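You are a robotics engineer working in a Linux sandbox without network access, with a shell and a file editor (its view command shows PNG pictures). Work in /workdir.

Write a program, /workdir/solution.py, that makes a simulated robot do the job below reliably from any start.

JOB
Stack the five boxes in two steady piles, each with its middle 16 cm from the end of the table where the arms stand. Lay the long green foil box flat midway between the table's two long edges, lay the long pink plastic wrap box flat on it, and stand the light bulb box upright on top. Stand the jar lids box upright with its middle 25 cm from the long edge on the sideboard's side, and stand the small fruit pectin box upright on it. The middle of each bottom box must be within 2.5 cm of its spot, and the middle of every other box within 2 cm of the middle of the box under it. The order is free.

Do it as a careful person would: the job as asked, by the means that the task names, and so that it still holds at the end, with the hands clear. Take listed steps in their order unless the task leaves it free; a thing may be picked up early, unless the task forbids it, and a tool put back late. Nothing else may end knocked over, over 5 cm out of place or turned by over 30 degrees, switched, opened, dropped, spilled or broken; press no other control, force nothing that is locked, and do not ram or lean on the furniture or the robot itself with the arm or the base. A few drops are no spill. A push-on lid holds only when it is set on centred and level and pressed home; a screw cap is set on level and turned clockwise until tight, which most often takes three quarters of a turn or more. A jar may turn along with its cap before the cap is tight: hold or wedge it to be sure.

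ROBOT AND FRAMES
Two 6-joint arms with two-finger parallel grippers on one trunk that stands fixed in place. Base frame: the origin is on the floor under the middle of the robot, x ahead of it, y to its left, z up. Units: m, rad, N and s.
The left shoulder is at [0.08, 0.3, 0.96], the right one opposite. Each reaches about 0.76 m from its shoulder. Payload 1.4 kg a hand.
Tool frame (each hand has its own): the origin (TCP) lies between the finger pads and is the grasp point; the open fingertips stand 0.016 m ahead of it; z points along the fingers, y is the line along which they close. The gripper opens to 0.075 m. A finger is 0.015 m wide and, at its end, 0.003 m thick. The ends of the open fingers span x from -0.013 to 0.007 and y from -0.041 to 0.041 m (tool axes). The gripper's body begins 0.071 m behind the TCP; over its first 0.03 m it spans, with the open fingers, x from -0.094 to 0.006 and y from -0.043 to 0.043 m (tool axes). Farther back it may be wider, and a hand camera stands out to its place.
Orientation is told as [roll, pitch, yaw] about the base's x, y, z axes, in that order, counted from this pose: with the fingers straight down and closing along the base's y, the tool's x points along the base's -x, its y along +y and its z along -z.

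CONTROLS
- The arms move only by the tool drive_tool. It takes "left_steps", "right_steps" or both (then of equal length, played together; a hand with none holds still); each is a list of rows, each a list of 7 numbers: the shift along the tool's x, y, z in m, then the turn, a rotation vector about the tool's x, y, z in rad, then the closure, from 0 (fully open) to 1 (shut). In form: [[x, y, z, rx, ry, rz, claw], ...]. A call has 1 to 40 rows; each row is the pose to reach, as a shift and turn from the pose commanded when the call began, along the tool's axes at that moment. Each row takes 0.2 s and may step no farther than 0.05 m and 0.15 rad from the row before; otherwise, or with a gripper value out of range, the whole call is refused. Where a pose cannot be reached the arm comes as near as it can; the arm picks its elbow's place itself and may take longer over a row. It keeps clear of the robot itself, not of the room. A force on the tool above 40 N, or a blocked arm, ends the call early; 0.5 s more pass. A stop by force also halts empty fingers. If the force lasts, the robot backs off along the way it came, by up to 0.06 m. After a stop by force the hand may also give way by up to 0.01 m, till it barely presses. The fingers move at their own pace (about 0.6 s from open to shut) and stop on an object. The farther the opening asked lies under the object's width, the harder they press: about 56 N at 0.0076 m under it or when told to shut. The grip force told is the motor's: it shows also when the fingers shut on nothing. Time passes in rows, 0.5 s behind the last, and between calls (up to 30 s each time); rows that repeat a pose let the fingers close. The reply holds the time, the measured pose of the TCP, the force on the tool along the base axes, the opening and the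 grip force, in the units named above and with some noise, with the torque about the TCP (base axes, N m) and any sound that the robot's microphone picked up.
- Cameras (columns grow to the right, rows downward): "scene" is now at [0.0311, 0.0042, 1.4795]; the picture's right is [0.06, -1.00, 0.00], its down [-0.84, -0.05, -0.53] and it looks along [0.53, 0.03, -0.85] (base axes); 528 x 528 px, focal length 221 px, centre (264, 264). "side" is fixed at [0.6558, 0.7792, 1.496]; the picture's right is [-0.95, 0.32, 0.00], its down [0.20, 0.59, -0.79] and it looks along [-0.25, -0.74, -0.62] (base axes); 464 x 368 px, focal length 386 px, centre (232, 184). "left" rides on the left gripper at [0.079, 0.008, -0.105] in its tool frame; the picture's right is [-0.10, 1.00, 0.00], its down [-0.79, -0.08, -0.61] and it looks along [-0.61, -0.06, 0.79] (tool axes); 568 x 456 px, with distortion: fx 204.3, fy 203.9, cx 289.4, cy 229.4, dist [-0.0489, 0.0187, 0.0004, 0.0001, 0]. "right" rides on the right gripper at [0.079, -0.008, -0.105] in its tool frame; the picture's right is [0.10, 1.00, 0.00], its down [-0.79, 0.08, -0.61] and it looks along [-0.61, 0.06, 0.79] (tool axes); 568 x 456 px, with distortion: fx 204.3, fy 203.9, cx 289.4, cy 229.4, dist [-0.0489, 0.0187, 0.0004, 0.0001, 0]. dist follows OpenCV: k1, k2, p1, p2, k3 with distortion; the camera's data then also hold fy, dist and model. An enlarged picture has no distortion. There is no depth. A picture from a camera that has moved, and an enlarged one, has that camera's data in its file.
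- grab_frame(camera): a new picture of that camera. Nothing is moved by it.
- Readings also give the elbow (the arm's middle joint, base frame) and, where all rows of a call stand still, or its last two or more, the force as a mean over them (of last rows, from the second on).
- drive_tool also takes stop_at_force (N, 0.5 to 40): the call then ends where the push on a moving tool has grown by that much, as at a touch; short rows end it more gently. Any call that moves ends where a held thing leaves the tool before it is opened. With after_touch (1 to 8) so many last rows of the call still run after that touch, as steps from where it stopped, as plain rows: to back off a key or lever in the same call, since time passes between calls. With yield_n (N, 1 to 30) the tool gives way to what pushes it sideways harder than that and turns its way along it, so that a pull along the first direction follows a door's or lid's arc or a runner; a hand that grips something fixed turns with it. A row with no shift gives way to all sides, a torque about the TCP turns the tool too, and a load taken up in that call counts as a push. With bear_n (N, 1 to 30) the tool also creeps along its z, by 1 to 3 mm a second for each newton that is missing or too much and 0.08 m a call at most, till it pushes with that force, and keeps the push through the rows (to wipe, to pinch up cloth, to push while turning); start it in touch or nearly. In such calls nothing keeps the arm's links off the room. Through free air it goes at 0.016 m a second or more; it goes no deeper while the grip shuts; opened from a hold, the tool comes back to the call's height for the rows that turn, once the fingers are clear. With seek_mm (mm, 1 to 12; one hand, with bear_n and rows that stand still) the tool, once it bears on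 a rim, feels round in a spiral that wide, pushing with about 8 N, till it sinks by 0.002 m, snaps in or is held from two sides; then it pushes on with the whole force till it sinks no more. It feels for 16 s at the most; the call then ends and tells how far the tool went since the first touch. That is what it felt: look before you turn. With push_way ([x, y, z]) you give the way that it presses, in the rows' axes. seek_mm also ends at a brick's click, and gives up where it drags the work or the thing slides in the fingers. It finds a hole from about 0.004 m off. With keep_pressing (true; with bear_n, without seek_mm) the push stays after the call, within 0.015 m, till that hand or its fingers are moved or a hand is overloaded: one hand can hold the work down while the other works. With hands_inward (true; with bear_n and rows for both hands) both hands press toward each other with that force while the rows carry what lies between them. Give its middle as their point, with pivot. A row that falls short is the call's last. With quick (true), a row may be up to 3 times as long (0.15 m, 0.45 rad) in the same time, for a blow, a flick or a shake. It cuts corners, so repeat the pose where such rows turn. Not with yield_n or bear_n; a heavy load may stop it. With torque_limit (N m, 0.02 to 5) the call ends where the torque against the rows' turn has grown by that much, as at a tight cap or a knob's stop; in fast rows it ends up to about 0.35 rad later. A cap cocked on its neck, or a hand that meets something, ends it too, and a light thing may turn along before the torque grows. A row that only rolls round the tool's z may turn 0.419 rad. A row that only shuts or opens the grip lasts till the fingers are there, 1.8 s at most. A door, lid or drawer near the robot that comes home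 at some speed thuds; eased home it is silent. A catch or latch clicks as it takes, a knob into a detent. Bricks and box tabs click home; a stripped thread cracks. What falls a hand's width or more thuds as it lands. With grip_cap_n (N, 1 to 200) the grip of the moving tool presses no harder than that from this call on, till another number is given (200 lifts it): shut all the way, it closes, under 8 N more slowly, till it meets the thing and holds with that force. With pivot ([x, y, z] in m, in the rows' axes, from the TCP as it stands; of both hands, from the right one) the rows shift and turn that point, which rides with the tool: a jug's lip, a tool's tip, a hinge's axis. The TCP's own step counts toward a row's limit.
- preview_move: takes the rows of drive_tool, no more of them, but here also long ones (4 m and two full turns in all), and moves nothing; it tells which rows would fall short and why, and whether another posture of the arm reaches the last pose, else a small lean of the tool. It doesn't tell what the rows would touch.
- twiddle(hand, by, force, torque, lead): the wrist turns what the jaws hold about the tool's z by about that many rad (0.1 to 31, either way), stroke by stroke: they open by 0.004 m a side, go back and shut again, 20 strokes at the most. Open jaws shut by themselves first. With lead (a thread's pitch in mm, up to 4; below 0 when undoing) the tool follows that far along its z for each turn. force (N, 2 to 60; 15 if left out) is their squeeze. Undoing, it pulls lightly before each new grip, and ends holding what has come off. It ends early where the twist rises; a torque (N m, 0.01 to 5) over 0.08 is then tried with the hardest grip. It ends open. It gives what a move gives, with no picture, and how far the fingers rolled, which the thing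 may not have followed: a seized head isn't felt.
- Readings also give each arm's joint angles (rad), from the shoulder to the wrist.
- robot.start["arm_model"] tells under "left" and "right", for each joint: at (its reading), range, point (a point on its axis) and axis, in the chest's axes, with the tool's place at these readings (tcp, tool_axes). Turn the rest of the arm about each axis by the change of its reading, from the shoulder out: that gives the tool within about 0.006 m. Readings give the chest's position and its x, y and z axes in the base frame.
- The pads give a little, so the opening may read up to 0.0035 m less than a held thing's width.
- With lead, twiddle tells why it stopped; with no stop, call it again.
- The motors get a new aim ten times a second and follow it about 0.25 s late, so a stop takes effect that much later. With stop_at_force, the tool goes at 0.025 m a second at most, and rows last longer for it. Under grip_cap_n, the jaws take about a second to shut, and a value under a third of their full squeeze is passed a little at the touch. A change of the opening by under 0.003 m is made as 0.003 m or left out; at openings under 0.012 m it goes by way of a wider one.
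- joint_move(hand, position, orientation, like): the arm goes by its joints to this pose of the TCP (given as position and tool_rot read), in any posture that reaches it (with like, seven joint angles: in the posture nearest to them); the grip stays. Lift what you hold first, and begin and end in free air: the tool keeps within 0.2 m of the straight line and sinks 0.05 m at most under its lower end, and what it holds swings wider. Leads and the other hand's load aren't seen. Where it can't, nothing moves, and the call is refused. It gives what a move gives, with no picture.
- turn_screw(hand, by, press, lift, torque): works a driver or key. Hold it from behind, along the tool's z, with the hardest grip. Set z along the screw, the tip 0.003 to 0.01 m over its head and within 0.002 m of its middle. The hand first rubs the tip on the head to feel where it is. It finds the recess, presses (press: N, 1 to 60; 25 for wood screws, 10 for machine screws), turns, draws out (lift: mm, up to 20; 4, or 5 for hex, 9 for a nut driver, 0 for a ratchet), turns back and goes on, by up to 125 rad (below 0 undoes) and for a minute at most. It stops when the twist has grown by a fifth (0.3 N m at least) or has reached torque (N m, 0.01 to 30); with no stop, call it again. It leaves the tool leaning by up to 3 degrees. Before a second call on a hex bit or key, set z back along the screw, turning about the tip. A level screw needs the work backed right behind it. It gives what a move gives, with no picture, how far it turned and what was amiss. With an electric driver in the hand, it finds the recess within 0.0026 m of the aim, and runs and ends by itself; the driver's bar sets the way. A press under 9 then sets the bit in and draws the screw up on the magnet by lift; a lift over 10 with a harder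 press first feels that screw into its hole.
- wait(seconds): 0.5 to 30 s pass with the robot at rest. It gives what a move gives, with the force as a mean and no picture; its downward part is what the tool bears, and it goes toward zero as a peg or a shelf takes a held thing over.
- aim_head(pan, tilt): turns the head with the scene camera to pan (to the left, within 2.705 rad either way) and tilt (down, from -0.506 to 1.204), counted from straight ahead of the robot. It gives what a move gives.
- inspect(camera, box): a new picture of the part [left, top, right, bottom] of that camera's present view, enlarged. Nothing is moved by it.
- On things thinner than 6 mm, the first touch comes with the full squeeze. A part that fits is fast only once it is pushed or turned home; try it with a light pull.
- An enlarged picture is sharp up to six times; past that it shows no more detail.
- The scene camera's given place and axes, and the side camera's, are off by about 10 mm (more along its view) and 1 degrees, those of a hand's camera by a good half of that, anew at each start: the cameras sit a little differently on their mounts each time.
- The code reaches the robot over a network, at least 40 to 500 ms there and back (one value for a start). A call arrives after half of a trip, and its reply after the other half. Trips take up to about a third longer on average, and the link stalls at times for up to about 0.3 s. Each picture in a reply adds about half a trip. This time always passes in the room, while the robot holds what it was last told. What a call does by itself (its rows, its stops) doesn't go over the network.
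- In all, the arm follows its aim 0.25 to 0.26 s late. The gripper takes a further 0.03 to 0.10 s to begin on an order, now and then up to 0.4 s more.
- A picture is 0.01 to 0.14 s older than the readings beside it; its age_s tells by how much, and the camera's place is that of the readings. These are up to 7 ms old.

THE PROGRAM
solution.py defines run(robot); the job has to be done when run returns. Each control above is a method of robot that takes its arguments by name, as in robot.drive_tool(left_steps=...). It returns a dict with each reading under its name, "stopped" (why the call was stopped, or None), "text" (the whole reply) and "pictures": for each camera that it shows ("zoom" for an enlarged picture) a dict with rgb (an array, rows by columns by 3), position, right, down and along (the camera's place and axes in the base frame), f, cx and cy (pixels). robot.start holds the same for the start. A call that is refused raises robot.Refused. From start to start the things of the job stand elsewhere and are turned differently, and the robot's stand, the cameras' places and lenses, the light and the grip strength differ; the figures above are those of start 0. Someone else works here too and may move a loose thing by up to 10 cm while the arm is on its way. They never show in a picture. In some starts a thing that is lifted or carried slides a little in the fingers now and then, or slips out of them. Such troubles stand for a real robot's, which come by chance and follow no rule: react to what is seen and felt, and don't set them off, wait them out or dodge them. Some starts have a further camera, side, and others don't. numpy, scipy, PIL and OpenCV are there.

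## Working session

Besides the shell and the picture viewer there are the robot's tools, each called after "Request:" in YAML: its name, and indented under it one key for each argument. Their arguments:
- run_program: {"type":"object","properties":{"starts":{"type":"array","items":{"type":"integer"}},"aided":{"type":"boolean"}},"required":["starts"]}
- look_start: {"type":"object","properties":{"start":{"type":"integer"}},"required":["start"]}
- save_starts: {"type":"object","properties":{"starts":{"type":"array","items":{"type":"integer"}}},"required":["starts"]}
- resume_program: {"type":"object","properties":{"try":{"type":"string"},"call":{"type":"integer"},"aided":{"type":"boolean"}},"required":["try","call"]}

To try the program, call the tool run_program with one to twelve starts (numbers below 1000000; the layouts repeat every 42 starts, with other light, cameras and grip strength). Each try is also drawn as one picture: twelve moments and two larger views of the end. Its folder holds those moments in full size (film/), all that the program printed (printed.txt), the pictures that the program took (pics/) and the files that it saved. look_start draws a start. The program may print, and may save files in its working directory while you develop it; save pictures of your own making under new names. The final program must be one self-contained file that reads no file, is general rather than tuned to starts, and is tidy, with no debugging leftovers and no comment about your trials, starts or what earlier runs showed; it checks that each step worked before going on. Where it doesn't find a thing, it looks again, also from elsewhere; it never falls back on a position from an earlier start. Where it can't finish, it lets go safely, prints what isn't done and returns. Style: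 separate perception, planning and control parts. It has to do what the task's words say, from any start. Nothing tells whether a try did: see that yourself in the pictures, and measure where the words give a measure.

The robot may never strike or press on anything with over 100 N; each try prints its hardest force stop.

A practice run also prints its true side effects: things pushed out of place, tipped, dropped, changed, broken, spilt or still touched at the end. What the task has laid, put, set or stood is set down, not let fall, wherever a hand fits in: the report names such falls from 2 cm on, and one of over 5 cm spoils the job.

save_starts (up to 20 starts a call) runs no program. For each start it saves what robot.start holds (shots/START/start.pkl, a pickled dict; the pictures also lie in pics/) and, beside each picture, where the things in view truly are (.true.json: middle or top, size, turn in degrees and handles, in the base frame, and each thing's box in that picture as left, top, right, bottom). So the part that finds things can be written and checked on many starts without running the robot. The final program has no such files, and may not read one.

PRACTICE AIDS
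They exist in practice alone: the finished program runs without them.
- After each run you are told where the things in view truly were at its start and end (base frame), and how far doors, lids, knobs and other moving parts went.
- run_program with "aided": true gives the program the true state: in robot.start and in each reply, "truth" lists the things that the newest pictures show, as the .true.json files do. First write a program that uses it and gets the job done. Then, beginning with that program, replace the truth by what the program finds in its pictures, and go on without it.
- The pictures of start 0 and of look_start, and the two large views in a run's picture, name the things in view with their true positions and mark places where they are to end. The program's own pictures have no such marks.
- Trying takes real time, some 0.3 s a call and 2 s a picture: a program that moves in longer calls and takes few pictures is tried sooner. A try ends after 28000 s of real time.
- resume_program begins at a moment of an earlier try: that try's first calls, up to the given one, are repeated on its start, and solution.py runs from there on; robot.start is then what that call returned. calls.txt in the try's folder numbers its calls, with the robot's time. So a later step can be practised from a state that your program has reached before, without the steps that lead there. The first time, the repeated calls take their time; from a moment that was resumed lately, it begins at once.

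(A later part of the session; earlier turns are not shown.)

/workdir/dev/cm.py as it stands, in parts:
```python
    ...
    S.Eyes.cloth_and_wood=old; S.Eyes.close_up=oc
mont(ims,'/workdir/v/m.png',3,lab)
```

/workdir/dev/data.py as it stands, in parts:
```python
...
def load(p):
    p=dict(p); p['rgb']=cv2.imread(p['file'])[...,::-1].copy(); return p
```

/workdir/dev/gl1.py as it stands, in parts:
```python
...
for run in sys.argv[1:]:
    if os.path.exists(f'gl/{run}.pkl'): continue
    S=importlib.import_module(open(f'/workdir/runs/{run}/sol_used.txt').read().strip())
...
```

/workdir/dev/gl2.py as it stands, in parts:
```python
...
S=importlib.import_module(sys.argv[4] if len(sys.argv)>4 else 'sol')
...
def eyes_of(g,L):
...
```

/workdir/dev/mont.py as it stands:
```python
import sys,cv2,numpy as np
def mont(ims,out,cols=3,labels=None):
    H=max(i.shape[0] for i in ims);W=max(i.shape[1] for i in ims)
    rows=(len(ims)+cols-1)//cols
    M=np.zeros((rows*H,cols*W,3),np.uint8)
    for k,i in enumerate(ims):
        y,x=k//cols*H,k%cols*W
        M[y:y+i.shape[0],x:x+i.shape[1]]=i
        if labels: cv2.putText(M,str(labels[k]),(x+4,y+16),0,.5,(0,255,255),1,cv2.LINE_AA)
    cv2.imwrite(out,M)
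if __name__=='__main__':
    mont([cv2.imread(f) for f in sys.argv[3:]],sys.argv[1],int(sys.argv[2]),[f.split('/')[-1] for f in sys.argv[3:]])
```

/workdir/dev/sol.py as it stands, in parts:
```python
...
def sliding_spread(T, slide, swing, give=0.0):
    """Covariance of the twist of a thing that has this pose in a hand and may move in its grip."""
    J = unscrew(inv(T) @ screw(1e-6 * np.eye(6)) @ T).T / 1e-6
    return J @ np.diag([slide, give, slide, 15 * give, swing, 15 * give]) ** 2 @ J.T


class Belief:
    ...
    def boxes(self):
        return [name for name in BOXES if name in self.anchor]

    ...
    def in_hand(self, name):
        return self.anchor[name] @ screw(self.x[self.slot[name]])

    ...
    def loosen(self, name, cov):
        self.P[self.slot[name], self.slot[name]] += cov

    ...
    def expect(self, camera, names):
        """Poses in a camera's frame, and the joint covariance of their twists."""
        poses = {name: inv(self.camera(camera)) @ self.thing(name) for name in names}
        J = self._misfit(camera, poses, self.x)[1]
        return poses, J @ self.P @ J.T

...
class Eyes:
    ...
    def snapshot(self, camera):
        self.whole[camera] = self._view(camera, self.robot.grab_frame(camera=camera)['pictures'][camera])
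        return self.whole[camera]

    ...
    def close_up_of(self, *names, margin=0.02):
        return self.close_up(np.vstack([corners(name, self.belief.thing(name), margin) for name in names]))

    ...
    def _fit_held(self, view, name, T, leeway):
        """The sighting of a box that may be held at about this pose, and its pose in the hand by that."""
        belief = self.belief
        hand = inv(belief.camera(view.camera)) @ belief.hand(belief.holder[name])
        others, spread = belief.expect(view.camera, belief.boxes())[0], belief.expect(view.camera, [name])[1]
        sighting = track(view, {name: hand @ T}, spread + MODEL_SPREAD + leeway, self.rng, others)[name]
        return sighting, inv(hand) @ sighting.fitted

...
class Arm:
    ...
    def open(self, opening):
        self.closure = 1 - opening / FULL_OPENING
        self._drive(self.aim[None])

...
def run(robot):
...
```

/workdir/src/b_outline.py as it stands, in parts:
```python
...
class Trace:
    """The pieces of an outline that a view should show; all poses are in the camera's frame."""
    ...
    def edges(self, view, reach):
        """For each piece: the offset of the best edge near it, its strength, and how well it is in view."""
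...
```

```bash
cat /tmp/bash_jobs.1000/45c85a1de561/stdout | cut -c1-140; tail -5 /tmp/bash_jobs.1000/45c85a1de561/stderr
```

```text
48
1312 looks; jumps 118 unseen 26 post>7 44 pre>7 72
014_start27 99 foil head pre [-2.  1. -2.] t0/0 post [-2.  1. -1.] t0 JUMP 
014_start27 188 lids head pre [-1.  3. 10.] t0/5 post [-2. -1. -1.] t5 JUMP 
014_start27 219 pectin head pre [-3.  0. 21.] t0/2 post [-1. -0. 22.] t1  
014_start27 222 pectin head pre [-1.  4. 25.] t1/1 post [-0.  2. -0.] t2 JUMP 
014_start27 261 pectin head pre [-1.  2. -0.] t1/0 post [-1.  2. -2.] t1 JUMP 
014_start27 297 bulbs head pre [ 3. -0. -1.] t0/1 post [ 4.  1. -9.] t4 JUMP 
014_start28 55 foil head pre [-12.  -0.  -2.] t0/1 post [-12.  -1.  -1.] t0  
014_start28 59 foil  pre [-15.  -2.  -3.] t0/1 post [-15.  -1.  -2.] t1  
014_start28 63 foil head pre [-15.  -0.  -3.] t0/0 post [ 0.  0. -2.] t0 JUMP 
014_start28 125 lids head pre [21.  8. 15.] t0/4 post [16.  2. 12.] t1 JUMP 
014_start31 100 foil head pre [-1. -1. -1.] t0/0 post [-2. -0. -0.] t0 JUMP 
014_start31 199 pectin  pre [-0.  0. -0.] t0/1 post [-3. -0. -9.] t12 JUMP 
014_start31 207 pectin head pre [  1.  -1. -11.] t2/9 post [ 1.  0. -7.] t1  
014_start32 204 pectin head pre [ 0.  2. -7.] t2/3 post [ -1.  -1. -11.] t13 JUMP 
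014_start32 234 bulbs head pre [-5. -0. -1.] t1/0 post [-5. -0. -0.] t0 JUMP 
014_start32 237 bulbs  pre [-5.  1.  0.] t0/0 post [-5.  1. -0.] t0 JUMP 
014_start35 196 bulbs head pre [-1. -0.  1.] t0/1 post [-1. -0.  0.] t0 JUMP 
014_start35 204 bulbs head pre [-1. -0. -1.] t1/1 post [-1. -0. -0.] t1 JUMP 
014_start36 65 foil head pre [-2.  0. -2.] t0/0 post [-2.  1. -3.] t1 JUMP 
014_start36 249 pectin  pre [2. 1. 0.] t0/1 post [-1.  1. -9.] t10 JUMP 
014_start36 285 bulbs head pre [ 6.  0. 13.] t1/3 post [ 6. -0. -1.] t3 JUMP 
014_start37 169 pectin head pre [ 0. -2. -1.] t1/0 post [-1. -1. -5.] t4 JUMP 
014_start39 234 bulbs head pre [ 7. -0. -1.] t1/0 post [ 6.  0. -0.] t1 JUMP 
014_start59 259 bulbs head pre [-2. -1. -1.] t1/0 post [  4.   1. -11.] t4 JUMP 
014_start61 201 pectin head pre [-1. -2.  1.] t1/2 post [ 3. -4. -9.] t4 JUMP 
014_start61 235 bulbs  pre [ 3.  0. -1.] t0/1 post [ 3.  0. -2.] t1 JUMP UNSEEN
014_start61 241 bulbs head pre [ 4.  1. -3.] t1/1 post [ 3.  0. -3.] t1 JUMP 
014_start64 195 pectin  pre [-1.  1.  1.] t0/1 post [ 0. -0. -3.] t5 JUMP 
021_start19 229 bulbs head pre [-0. -0.  1.] t0/1 post [ 0. -0. -1.] t0 JUMP 
021_start19 235 bulbs head pre [ 5. -2. -2.] t0/0 post [ 5. -1. -2.] t0 JUMP 
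021_start19 238 bulbs head pre [ 7. -1. -2.] t0/0 post [ 7. -1. -2.] t0 JUMP 
021_start19 241 bulbs  pre [ 7. -1. -1.] t0/0 post [ 6. -1. -1.] t1 JUMP UNSEEN
021_start19 249 bulbs head pre [ 8. -1. -3.] t1/1 post [ 7. -1. -2.] t1 JUMP 
021_start42 164 pectin head pre [-3. -1. 17.] t1/0 post [-0.  0.  0.] t0 JUMP 
021_start42 204 pectin  pre [0. 0. 8.] t0/2 post [ 2.  1. -1.] t2 JUMP 
021_start42 248 bulbs head pre [-2. -2. -0.] t2/1 post [-2. -1. -1.] t1 JUMP 
021_start43 220 bulbs head pre [ 3. -1. 21.] t0/0 post [ 5.  1. -1.] t1 JUMP 
021_start44 179 lids head pre [ 3. -1. -1.] t0/0 post [ 2. -0. -1.] t0 JUMP 
021_start44 182 lids  pre [ 2. -4. -2.] t0/1 post [ 1. -3. -1.] t0 JUMP UNSEEN
021_start44 183 lids head pre [ 1. -2. -1.] t0/1 post [ 2. -1. -2.] t1 JUMP 
021_start44 256 bulbs head pre [ 0. -2.  0.] t0/1 post [  7.   3. -13.] t4 JUMP 
021_start44 259 bulbs head pre [  8.   2. -12.] t0/4 post [  8.   2. -12.] t0  
021_start44 264 bulbs  pre [ 1.  2. -2.] t1/26 post [ 1.  2. -0.] t26 JUMP 
021_start47 201 pectin head pre [-1.  3.  2.] t1/2 post [-3.  3. -1.] t2 JUMP 
021_start48 160 lids head pre [-1.  1.  0.] t1/0 post [ 0. -1. -1.] t0 JUMP 
021_start48 164 lids head pre [-0.  1. -2.] t0/0 post [ 0. -0. -1.] t0 JUMP 
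021_start48 239 bulbs head pre [ 2. -1.  3.] t0/1 post [ 3.  1. -1.] t1 JUMP 
021_start48 242 bulbs head pre [ 5. -2.  1.] t1/0 post [ 5. -1. -1.] t0 JUMP 
021_start48 245 bulbs  pre [ 4. -0.  0.] t0/1 post [ 4.  0. -0.] t0 JUMP 
021_start48 250 bulbs head pre [ 5. -1. -1.] t0/0 post [ 5. -1. -0.] t0 JUMP 
021_start49 92 foil head pre [1. 0. 6.] t0/5 post [-0. -0.  0.] t5 JUMP 
021_start49 160 lids head pre [2. 1. 5.] t0/2 post [ 0. -0.  5.] t2 JUMP 
021_start49 238 bulbs  pre [-1. -1. -0.] t0/0 post [-0. -1. -1.] t0 JUMP UNSEEN
021_start49 239 bulbs head pre [-0. -1. -1.] t0/0 post [-0. -1. -1.] t0 JUMP 
021_start49 244 bulbs head pre [ 0. -0. -1.] t1/0 post [-0.  0.  0.] t1 JUMP 
021_start50 239 bulbs  pre [-3. -2.  0.] t0/1 post [  3.   1. -11.] t5 JUMP 
021_start50 241 bulbs head pre [  4.  -0. -10.] t0/4 post [  5.   1. -11.] t1  
021_start50 249 bulbs head pre [  6.   0. -12.] t2/1 post [  5.   0. -13.] t0  
021_start52 237 bulbs head pre [-0. -2.  0.] t0/0 post [ 12.   2. -19.] t6 JUMP 
021_start52 239 bulbs head pre [ 12.   2. -19.] t7/0 post [ 12.   2. -19.] t6  
021_start52 270 bulbs head pre [-1. -1. -0.] t1/0 post [-0.  0. -2.] t0 JUMP 
021_start52 274 bulbs  pre [ 1.  0. -1.] t0/0 post [ 0.  1. -2.] t0 JUMP 
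021_start53 143 lids head pre [ 1.  2. -1.] t0/0 post [ 1.  0. -1.] t0 JUMP 
021_start53 187 pectin  pre [ 1. -0. -0.] t0/1 post [1. 1. 4.] t4 JUMP 
021_start53 220 bulbs head pre [-1. -2. -1.] t0/0 post [-0. -1. -1.] t0 JUMP 
021_start53 234 bulbs head pre [-1.  0. -0.] t1/0 post [-1. -1. -0.] t1 JUMP 
021_start61 266 bulbs head pre [ 2. -1.  1.] t0/0 post [ 3. -1. -1.] t0 JUMP 
021_start61 277 bulbs head pre [ 3.  0. -2.] t1/1 post [ 3. -1. -1.] t1 JUMP 
022_start19 151 wrap head pre [ 1. -2. -0.] t1/1 post [ 1. -2.  1.] t2 JUMP 
022_start19 186 lids head pre [ 1.  0. -6.] t1/2 post [-2. -0. -1.] t2 JUMP 
022_start19 250 bulbs head pre [ 4. -2. -1.] t0/0 post [ 4. -1. -1.] t0 JUMP 
022_start19 253 bulbs head pre [ 7. -0. -1.] t0/0 post [ 7. -1. -1.] t0 JUMP 
022_start19 256 bulbs  pre [ 7. -1. -1.] t1/1 post [ 6. -1. -1.] t1 JUMP UNSEEN
022_start19 257 bulbs head pre [ 6. -1. -1.] t1/1 post [ 6. -1. -1.] t0 JUMP 
022_start54 69 foil head pre [ 1.  3. -2.] t0/0 post [-4.  5. -8.] t5 JUMP 
022_start54 71 foil head pre [ -2.   5. -26.] t11/0 post [ 2.  3. -1.] t1 JUMP 
022_start54 224 bulbs head pre [-0. -2. 21.] t0/0 post [ 0. -0.  0.] t1 JUMP 
022_start55 303 pectin head pre [ 0.  3. -2.] t0/0 post [ 1.  1. -2.] t0 JUMP 
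022_start56 67 foil head pre [ 1.  2. -1.] t1/0 post [ 4.  2. -1.] t0 JUMP 
022_start57 237 bulbs head pre [1. 0. 0.] t0/0 post [1. 0. 0.] t0 JUMP 
022_start60 239 bulbs head pre [-5. -3. -1.] t0/0 post [-5. -2. -1.] t0 JUMP 
022_start60 242 bulbs head pre [-8. -1. -0.] t0/0 post [-8. -2. -0.] t0 JUMP 
022_start60 251 bulbs head pre [-7. -0. -1.] t2/0 post [-8. -1. -0.] t1 JUMP 
022_start61 263 bulbs head pre [ 2. -2.  0.] t1/0 post [ 3. -1. -0.] t1 JUMP 
022_start62 94 foil head pre [ 1.  2. 31.] t2/0 post [ 2.  1. -1.] t1 JUMP 
022_start62 98 foil  pre [14. -3. -1.] t0/1 post [14. -1. -1.] t1  
022_start62 105 foil head pre [16.  2. -1.] t2/0 post [13.  1. -2.] t1  
022_start62 107 foil head pre [-10.   2. -27.] t19/0 post [ 2.  1. -2.] t0 JUMP 
022_start62 286 bulbs head pre [-2. -1.  0.] t0/0 post [-1. -0. -0.] t0 JUMP 
022_start63 106 foil head pre [  3.  -2. -16.] t1/7 post [  2.   1. -18.] t1  
022_start63 113 foil head pre [  2.   1. -16.] t1/7 post [  1.   1. -17.] t1  UNSEEN
022_start63 115 foil head pre [ 19.   1. -18.] t7/7 post [ 19.   1. -18.] t7  
022_start63 310 bulbs  pre [1. 2. 1.] t0/1 post [-0.  2.  0.] t0 JUMP 
022_start63 314 bulbs head pre [2. 1. 0.] t2/0 post [ 1. -0.  0.] t1 JUMP 
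022_start66 259 bulbs  pre [-2.  2. -2.] t0/0 post [-2.  2. -2.] t0 JUMP 
022_start66 302 bulbs head pre [-2. -1. -0.] t1/1 post [-1. -0. -0.] t1 JUMP 
022_start66 305 bulbs  pre [-1. -0. -1.] t0/1 post [-1.  1. -0.] t0 JUMP 
023_start19 263 bulbs head pre [ 5. -0. -2.] t0/0 post [ 5.  1. -2.] t0 JUMP 
023_start19 266 bulbs head pre [ 7.  1. -1.] t0/0 post [ 7.  1. -1.] t0 JUMP 
023_start19 269 bulbs  pre [ 8.  1. -0.] t0/1 post [ 7.  0. -2.] t1 JUMP UNSEEN
023_start19 270 bulbs head pre [ 7.  0. -2.] t1/1 post [ 7.  0. -1.] t0 JUMP 
023_start55 104 foil head pre [ 2.  1. -2.] t0/0 post [ 0.  0. -3.] t1 JUMP 
023_start55 200 pectin head pre [-2. -0. 23.] t0/4 post [-0. -0.  1.] t4 JUMP 
023_start55 240 pectin head pre [ 1.  3. -1.] t0/0 post [ 1.  2. -0.] t1 JUMP 
023_start55 266 bulbs head pre [-7. -3. 26.] t1/2 post [ 1. -0. -0.] t1 JUMP 
023_start55 268 bulbs head pre [ 1. -0. -0.] t1/2 post [ 1. -0. -0.] t2 JUMP 
023_start55 330 bulbs head pre [-0.  0.  0.] t0/1 post [-0. -0.  1.] t1 JUMP 
023_start55 336 bulbs head pre [ 1.  0. -1.] t1/0 post [ 1.  0. -0.] t1 JUMP 
023_start67 59 foil head pre [ 1.  6. 32.] t2/4 post [ 1.  1. -0.] t3 JUMP 
023_start67 63 foil head pre [ 6.  5. 13.] t9/7 post [ 1.  1. -1.] t6 JUMP 
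023_start67 188 pectin head pre [ 1. -0. -1.] t1/0 post [-0. -1. -3.] t2 JUMP 
023_start67 213 bulbs head pre [ 0. -0. -0.] t1/0 post [ 1.  0. -1.] t1 JUMP 
023_start68 62 wrap  pre [-1. -1.  0.] t0/0 post [ 6. -1. -0.] t0 JUMP 
023_start68 223 pectin head pre [ 2.  0. -1.] t1/0 post [  9.   0. -17.] t3 JUMP 
023_start68 226 pectin head pre [  7.   1. -18.] t1/9 post [ 1. -0. -1.] t9 JUMP 
023_start68 288 pectin head pre [-1.  2. 23.] t1/1 post [-0.  0. -0.] t1 JUMP 
023_start69 215 pectin head pre [-4.  3.  8.] t0/2 post [-3.  4.  0.] t2 JUMP 
023_start69 262 bulbs head pre [3. 1. 0.] t0/0 post [ 7.  3. -5.] t0 JUMP 
023_start69 265 bulbs head pre [10.  2. -4.] t0/0 post [ 9.  2. -4.] t1  
023_start69 269 bulbs  pre [ 9.  3. -4.] t0/1 post [ 9.  3. -4.] t0  
023_start69 274 bulbs head pre [10.  3. -4.] t1/0 post [ 8.  2. -2.] t0  
023_start70 176 pectin head pre [-1.  2. -0.] t1/0 post [-1.  1.  4.] t4 JUMP 
023_start70 213 bulbs head pre [ 3.  2. -1.] t1/0 post [ 2.  1. -0.] t1 JUMP 
023_start71 235 pectin head pre [ 4. -0. -3.] t2/0 post [ 3. -0. -2.] t3 JUMP 
023_start72 113 foil head pre [ 0.  0. -3.] t0/0 post [-0.  0. -3.] t0 JUMP 
023_start72 210 lids head pre [-1.  2. -1.] t3/3 post [-1.  0.  0.] t3 JUMP 
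023_start73 174 lids head pre [ 3.  0. -1.] t1/1 post [ 4. -1. -2.] t1 JUMP 
023_start73 177 lids  pre [ 3. -1. -2.] t0/0 post [ 4. -1. -2.] t0 JUMP 
023_start73 184 lids head pre [ 3. -1. -4.] t0/0 post [ 3. -0. -2.] t0 JUMP 
023_start73 222 pectin head pre [ 2. -2. -1.] t1/0 post [ 2. -0.  3.] t4 JUMP 
023_start73 249 bulbs head pre [-2. -3. -1.] t0/0 post [-1. -1. -0.] t0 JUMP 
023_start73 262 bulbs head pre [-2. -1. -1.] t1/0 post [-3. -1.  0.] t1 JUMP 
023_start74 277 bulbs head pre [-5. -1.  1.] t0/1 post [-4.  0. -1.] t1 JUMP 
023_start74 280 bulbs head pre [-6.  0. -1.] t0/1 post [-6.  0. -1.] t1 JUMP 

real	13m26.578s
user	25m31.082s
sys	0m17.071s
```

```bash
cd /workdir/dev; export OMP_NUM_THREADS=1 OPENBLAS_NUM_THREADS=1; cat > gl4.py <<'EOF'
"""gl4.py run:call ...: draws the fit at the believed pose"""
import sys,pickle,numpy as np,cv2,data,replay
a=sys.argv[1:]; sys.argv=sys.argv[:1]
import gl2; S=gl2.S
from mont import mont
ims=[];lab=[]
for x in a:
    run,i,*h=x.split(':'); run=run.replace('_','_start'); g=[g for g in pickle.load(open(f'gl/{run}.pkl','rb')) if g['i']==int(i)][0]; e=gl2.eyes_of(g,data.log(run)); n=g['held']
    vs=[e.snapshot(g['side'])]+([e.close_up_of(*g['around'],margin=.08)] if g['around'] else [])
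    e.belief.loosen(n,S.sliding_spread(e.belief.in_hand(n),.002,.03,.0005))
    for v in vs[:1+len(h)]:
        s=e._fit_held(v,n,e.belief.in_hand(n),0.)[0]; P=e.belief.expect(v.camera,e.belief.boxes())[0]|{n:s.fitted}
        im=cv2.resize(np.clip(v.rgb[...,::-1],0,255).astype(np.uint8),None,fx=2,fy=2,interpolation=cv2.INTER_CUBIC); im[cv2.resize(v.valid,None,fx=2,fy=2)<.5,0]=140
        t=S.Trace(v,n,P); d,st,seen=t.edges(v,2)
        for p,dd,b,c,cr in zip(t.pixels,d,st,seen,t.crease):
            if np.abs(p).max()<2000 and not cr: cv2.circle(im,tuple(int(v) for v in (p*2+.5)),3 if c==1 else 2,(0,255,0) if b>0 and abs(dd)<1.5 else (0,0,255) if c else (255,255,0),-1,cv2.LINE_AA)
        c=np.clip(np.median(t.pixels,axis=0)*2,260,np.array(im.shape[1::-1])-260).astype(int)
        ims.append(cv2.resize(im[c[1]-260:c[1]+260,c[0]-260:c[0]+260],None,fx=.75,fy=.75,interpolation=cv2.INTER_AREA)); lab.append(f'{x} {s.seen:.0f}/{s.share:.2f}')
mont(ims,'/workdir/v/m.png',4,lab)
EOF
python3 gl4.py 021_19:241 021_52:237:h 021_44:256:h 021_50:239 014_31:199 014_36:249 014_27:219:h 023_68:223:h
```

```text
(no output)
```

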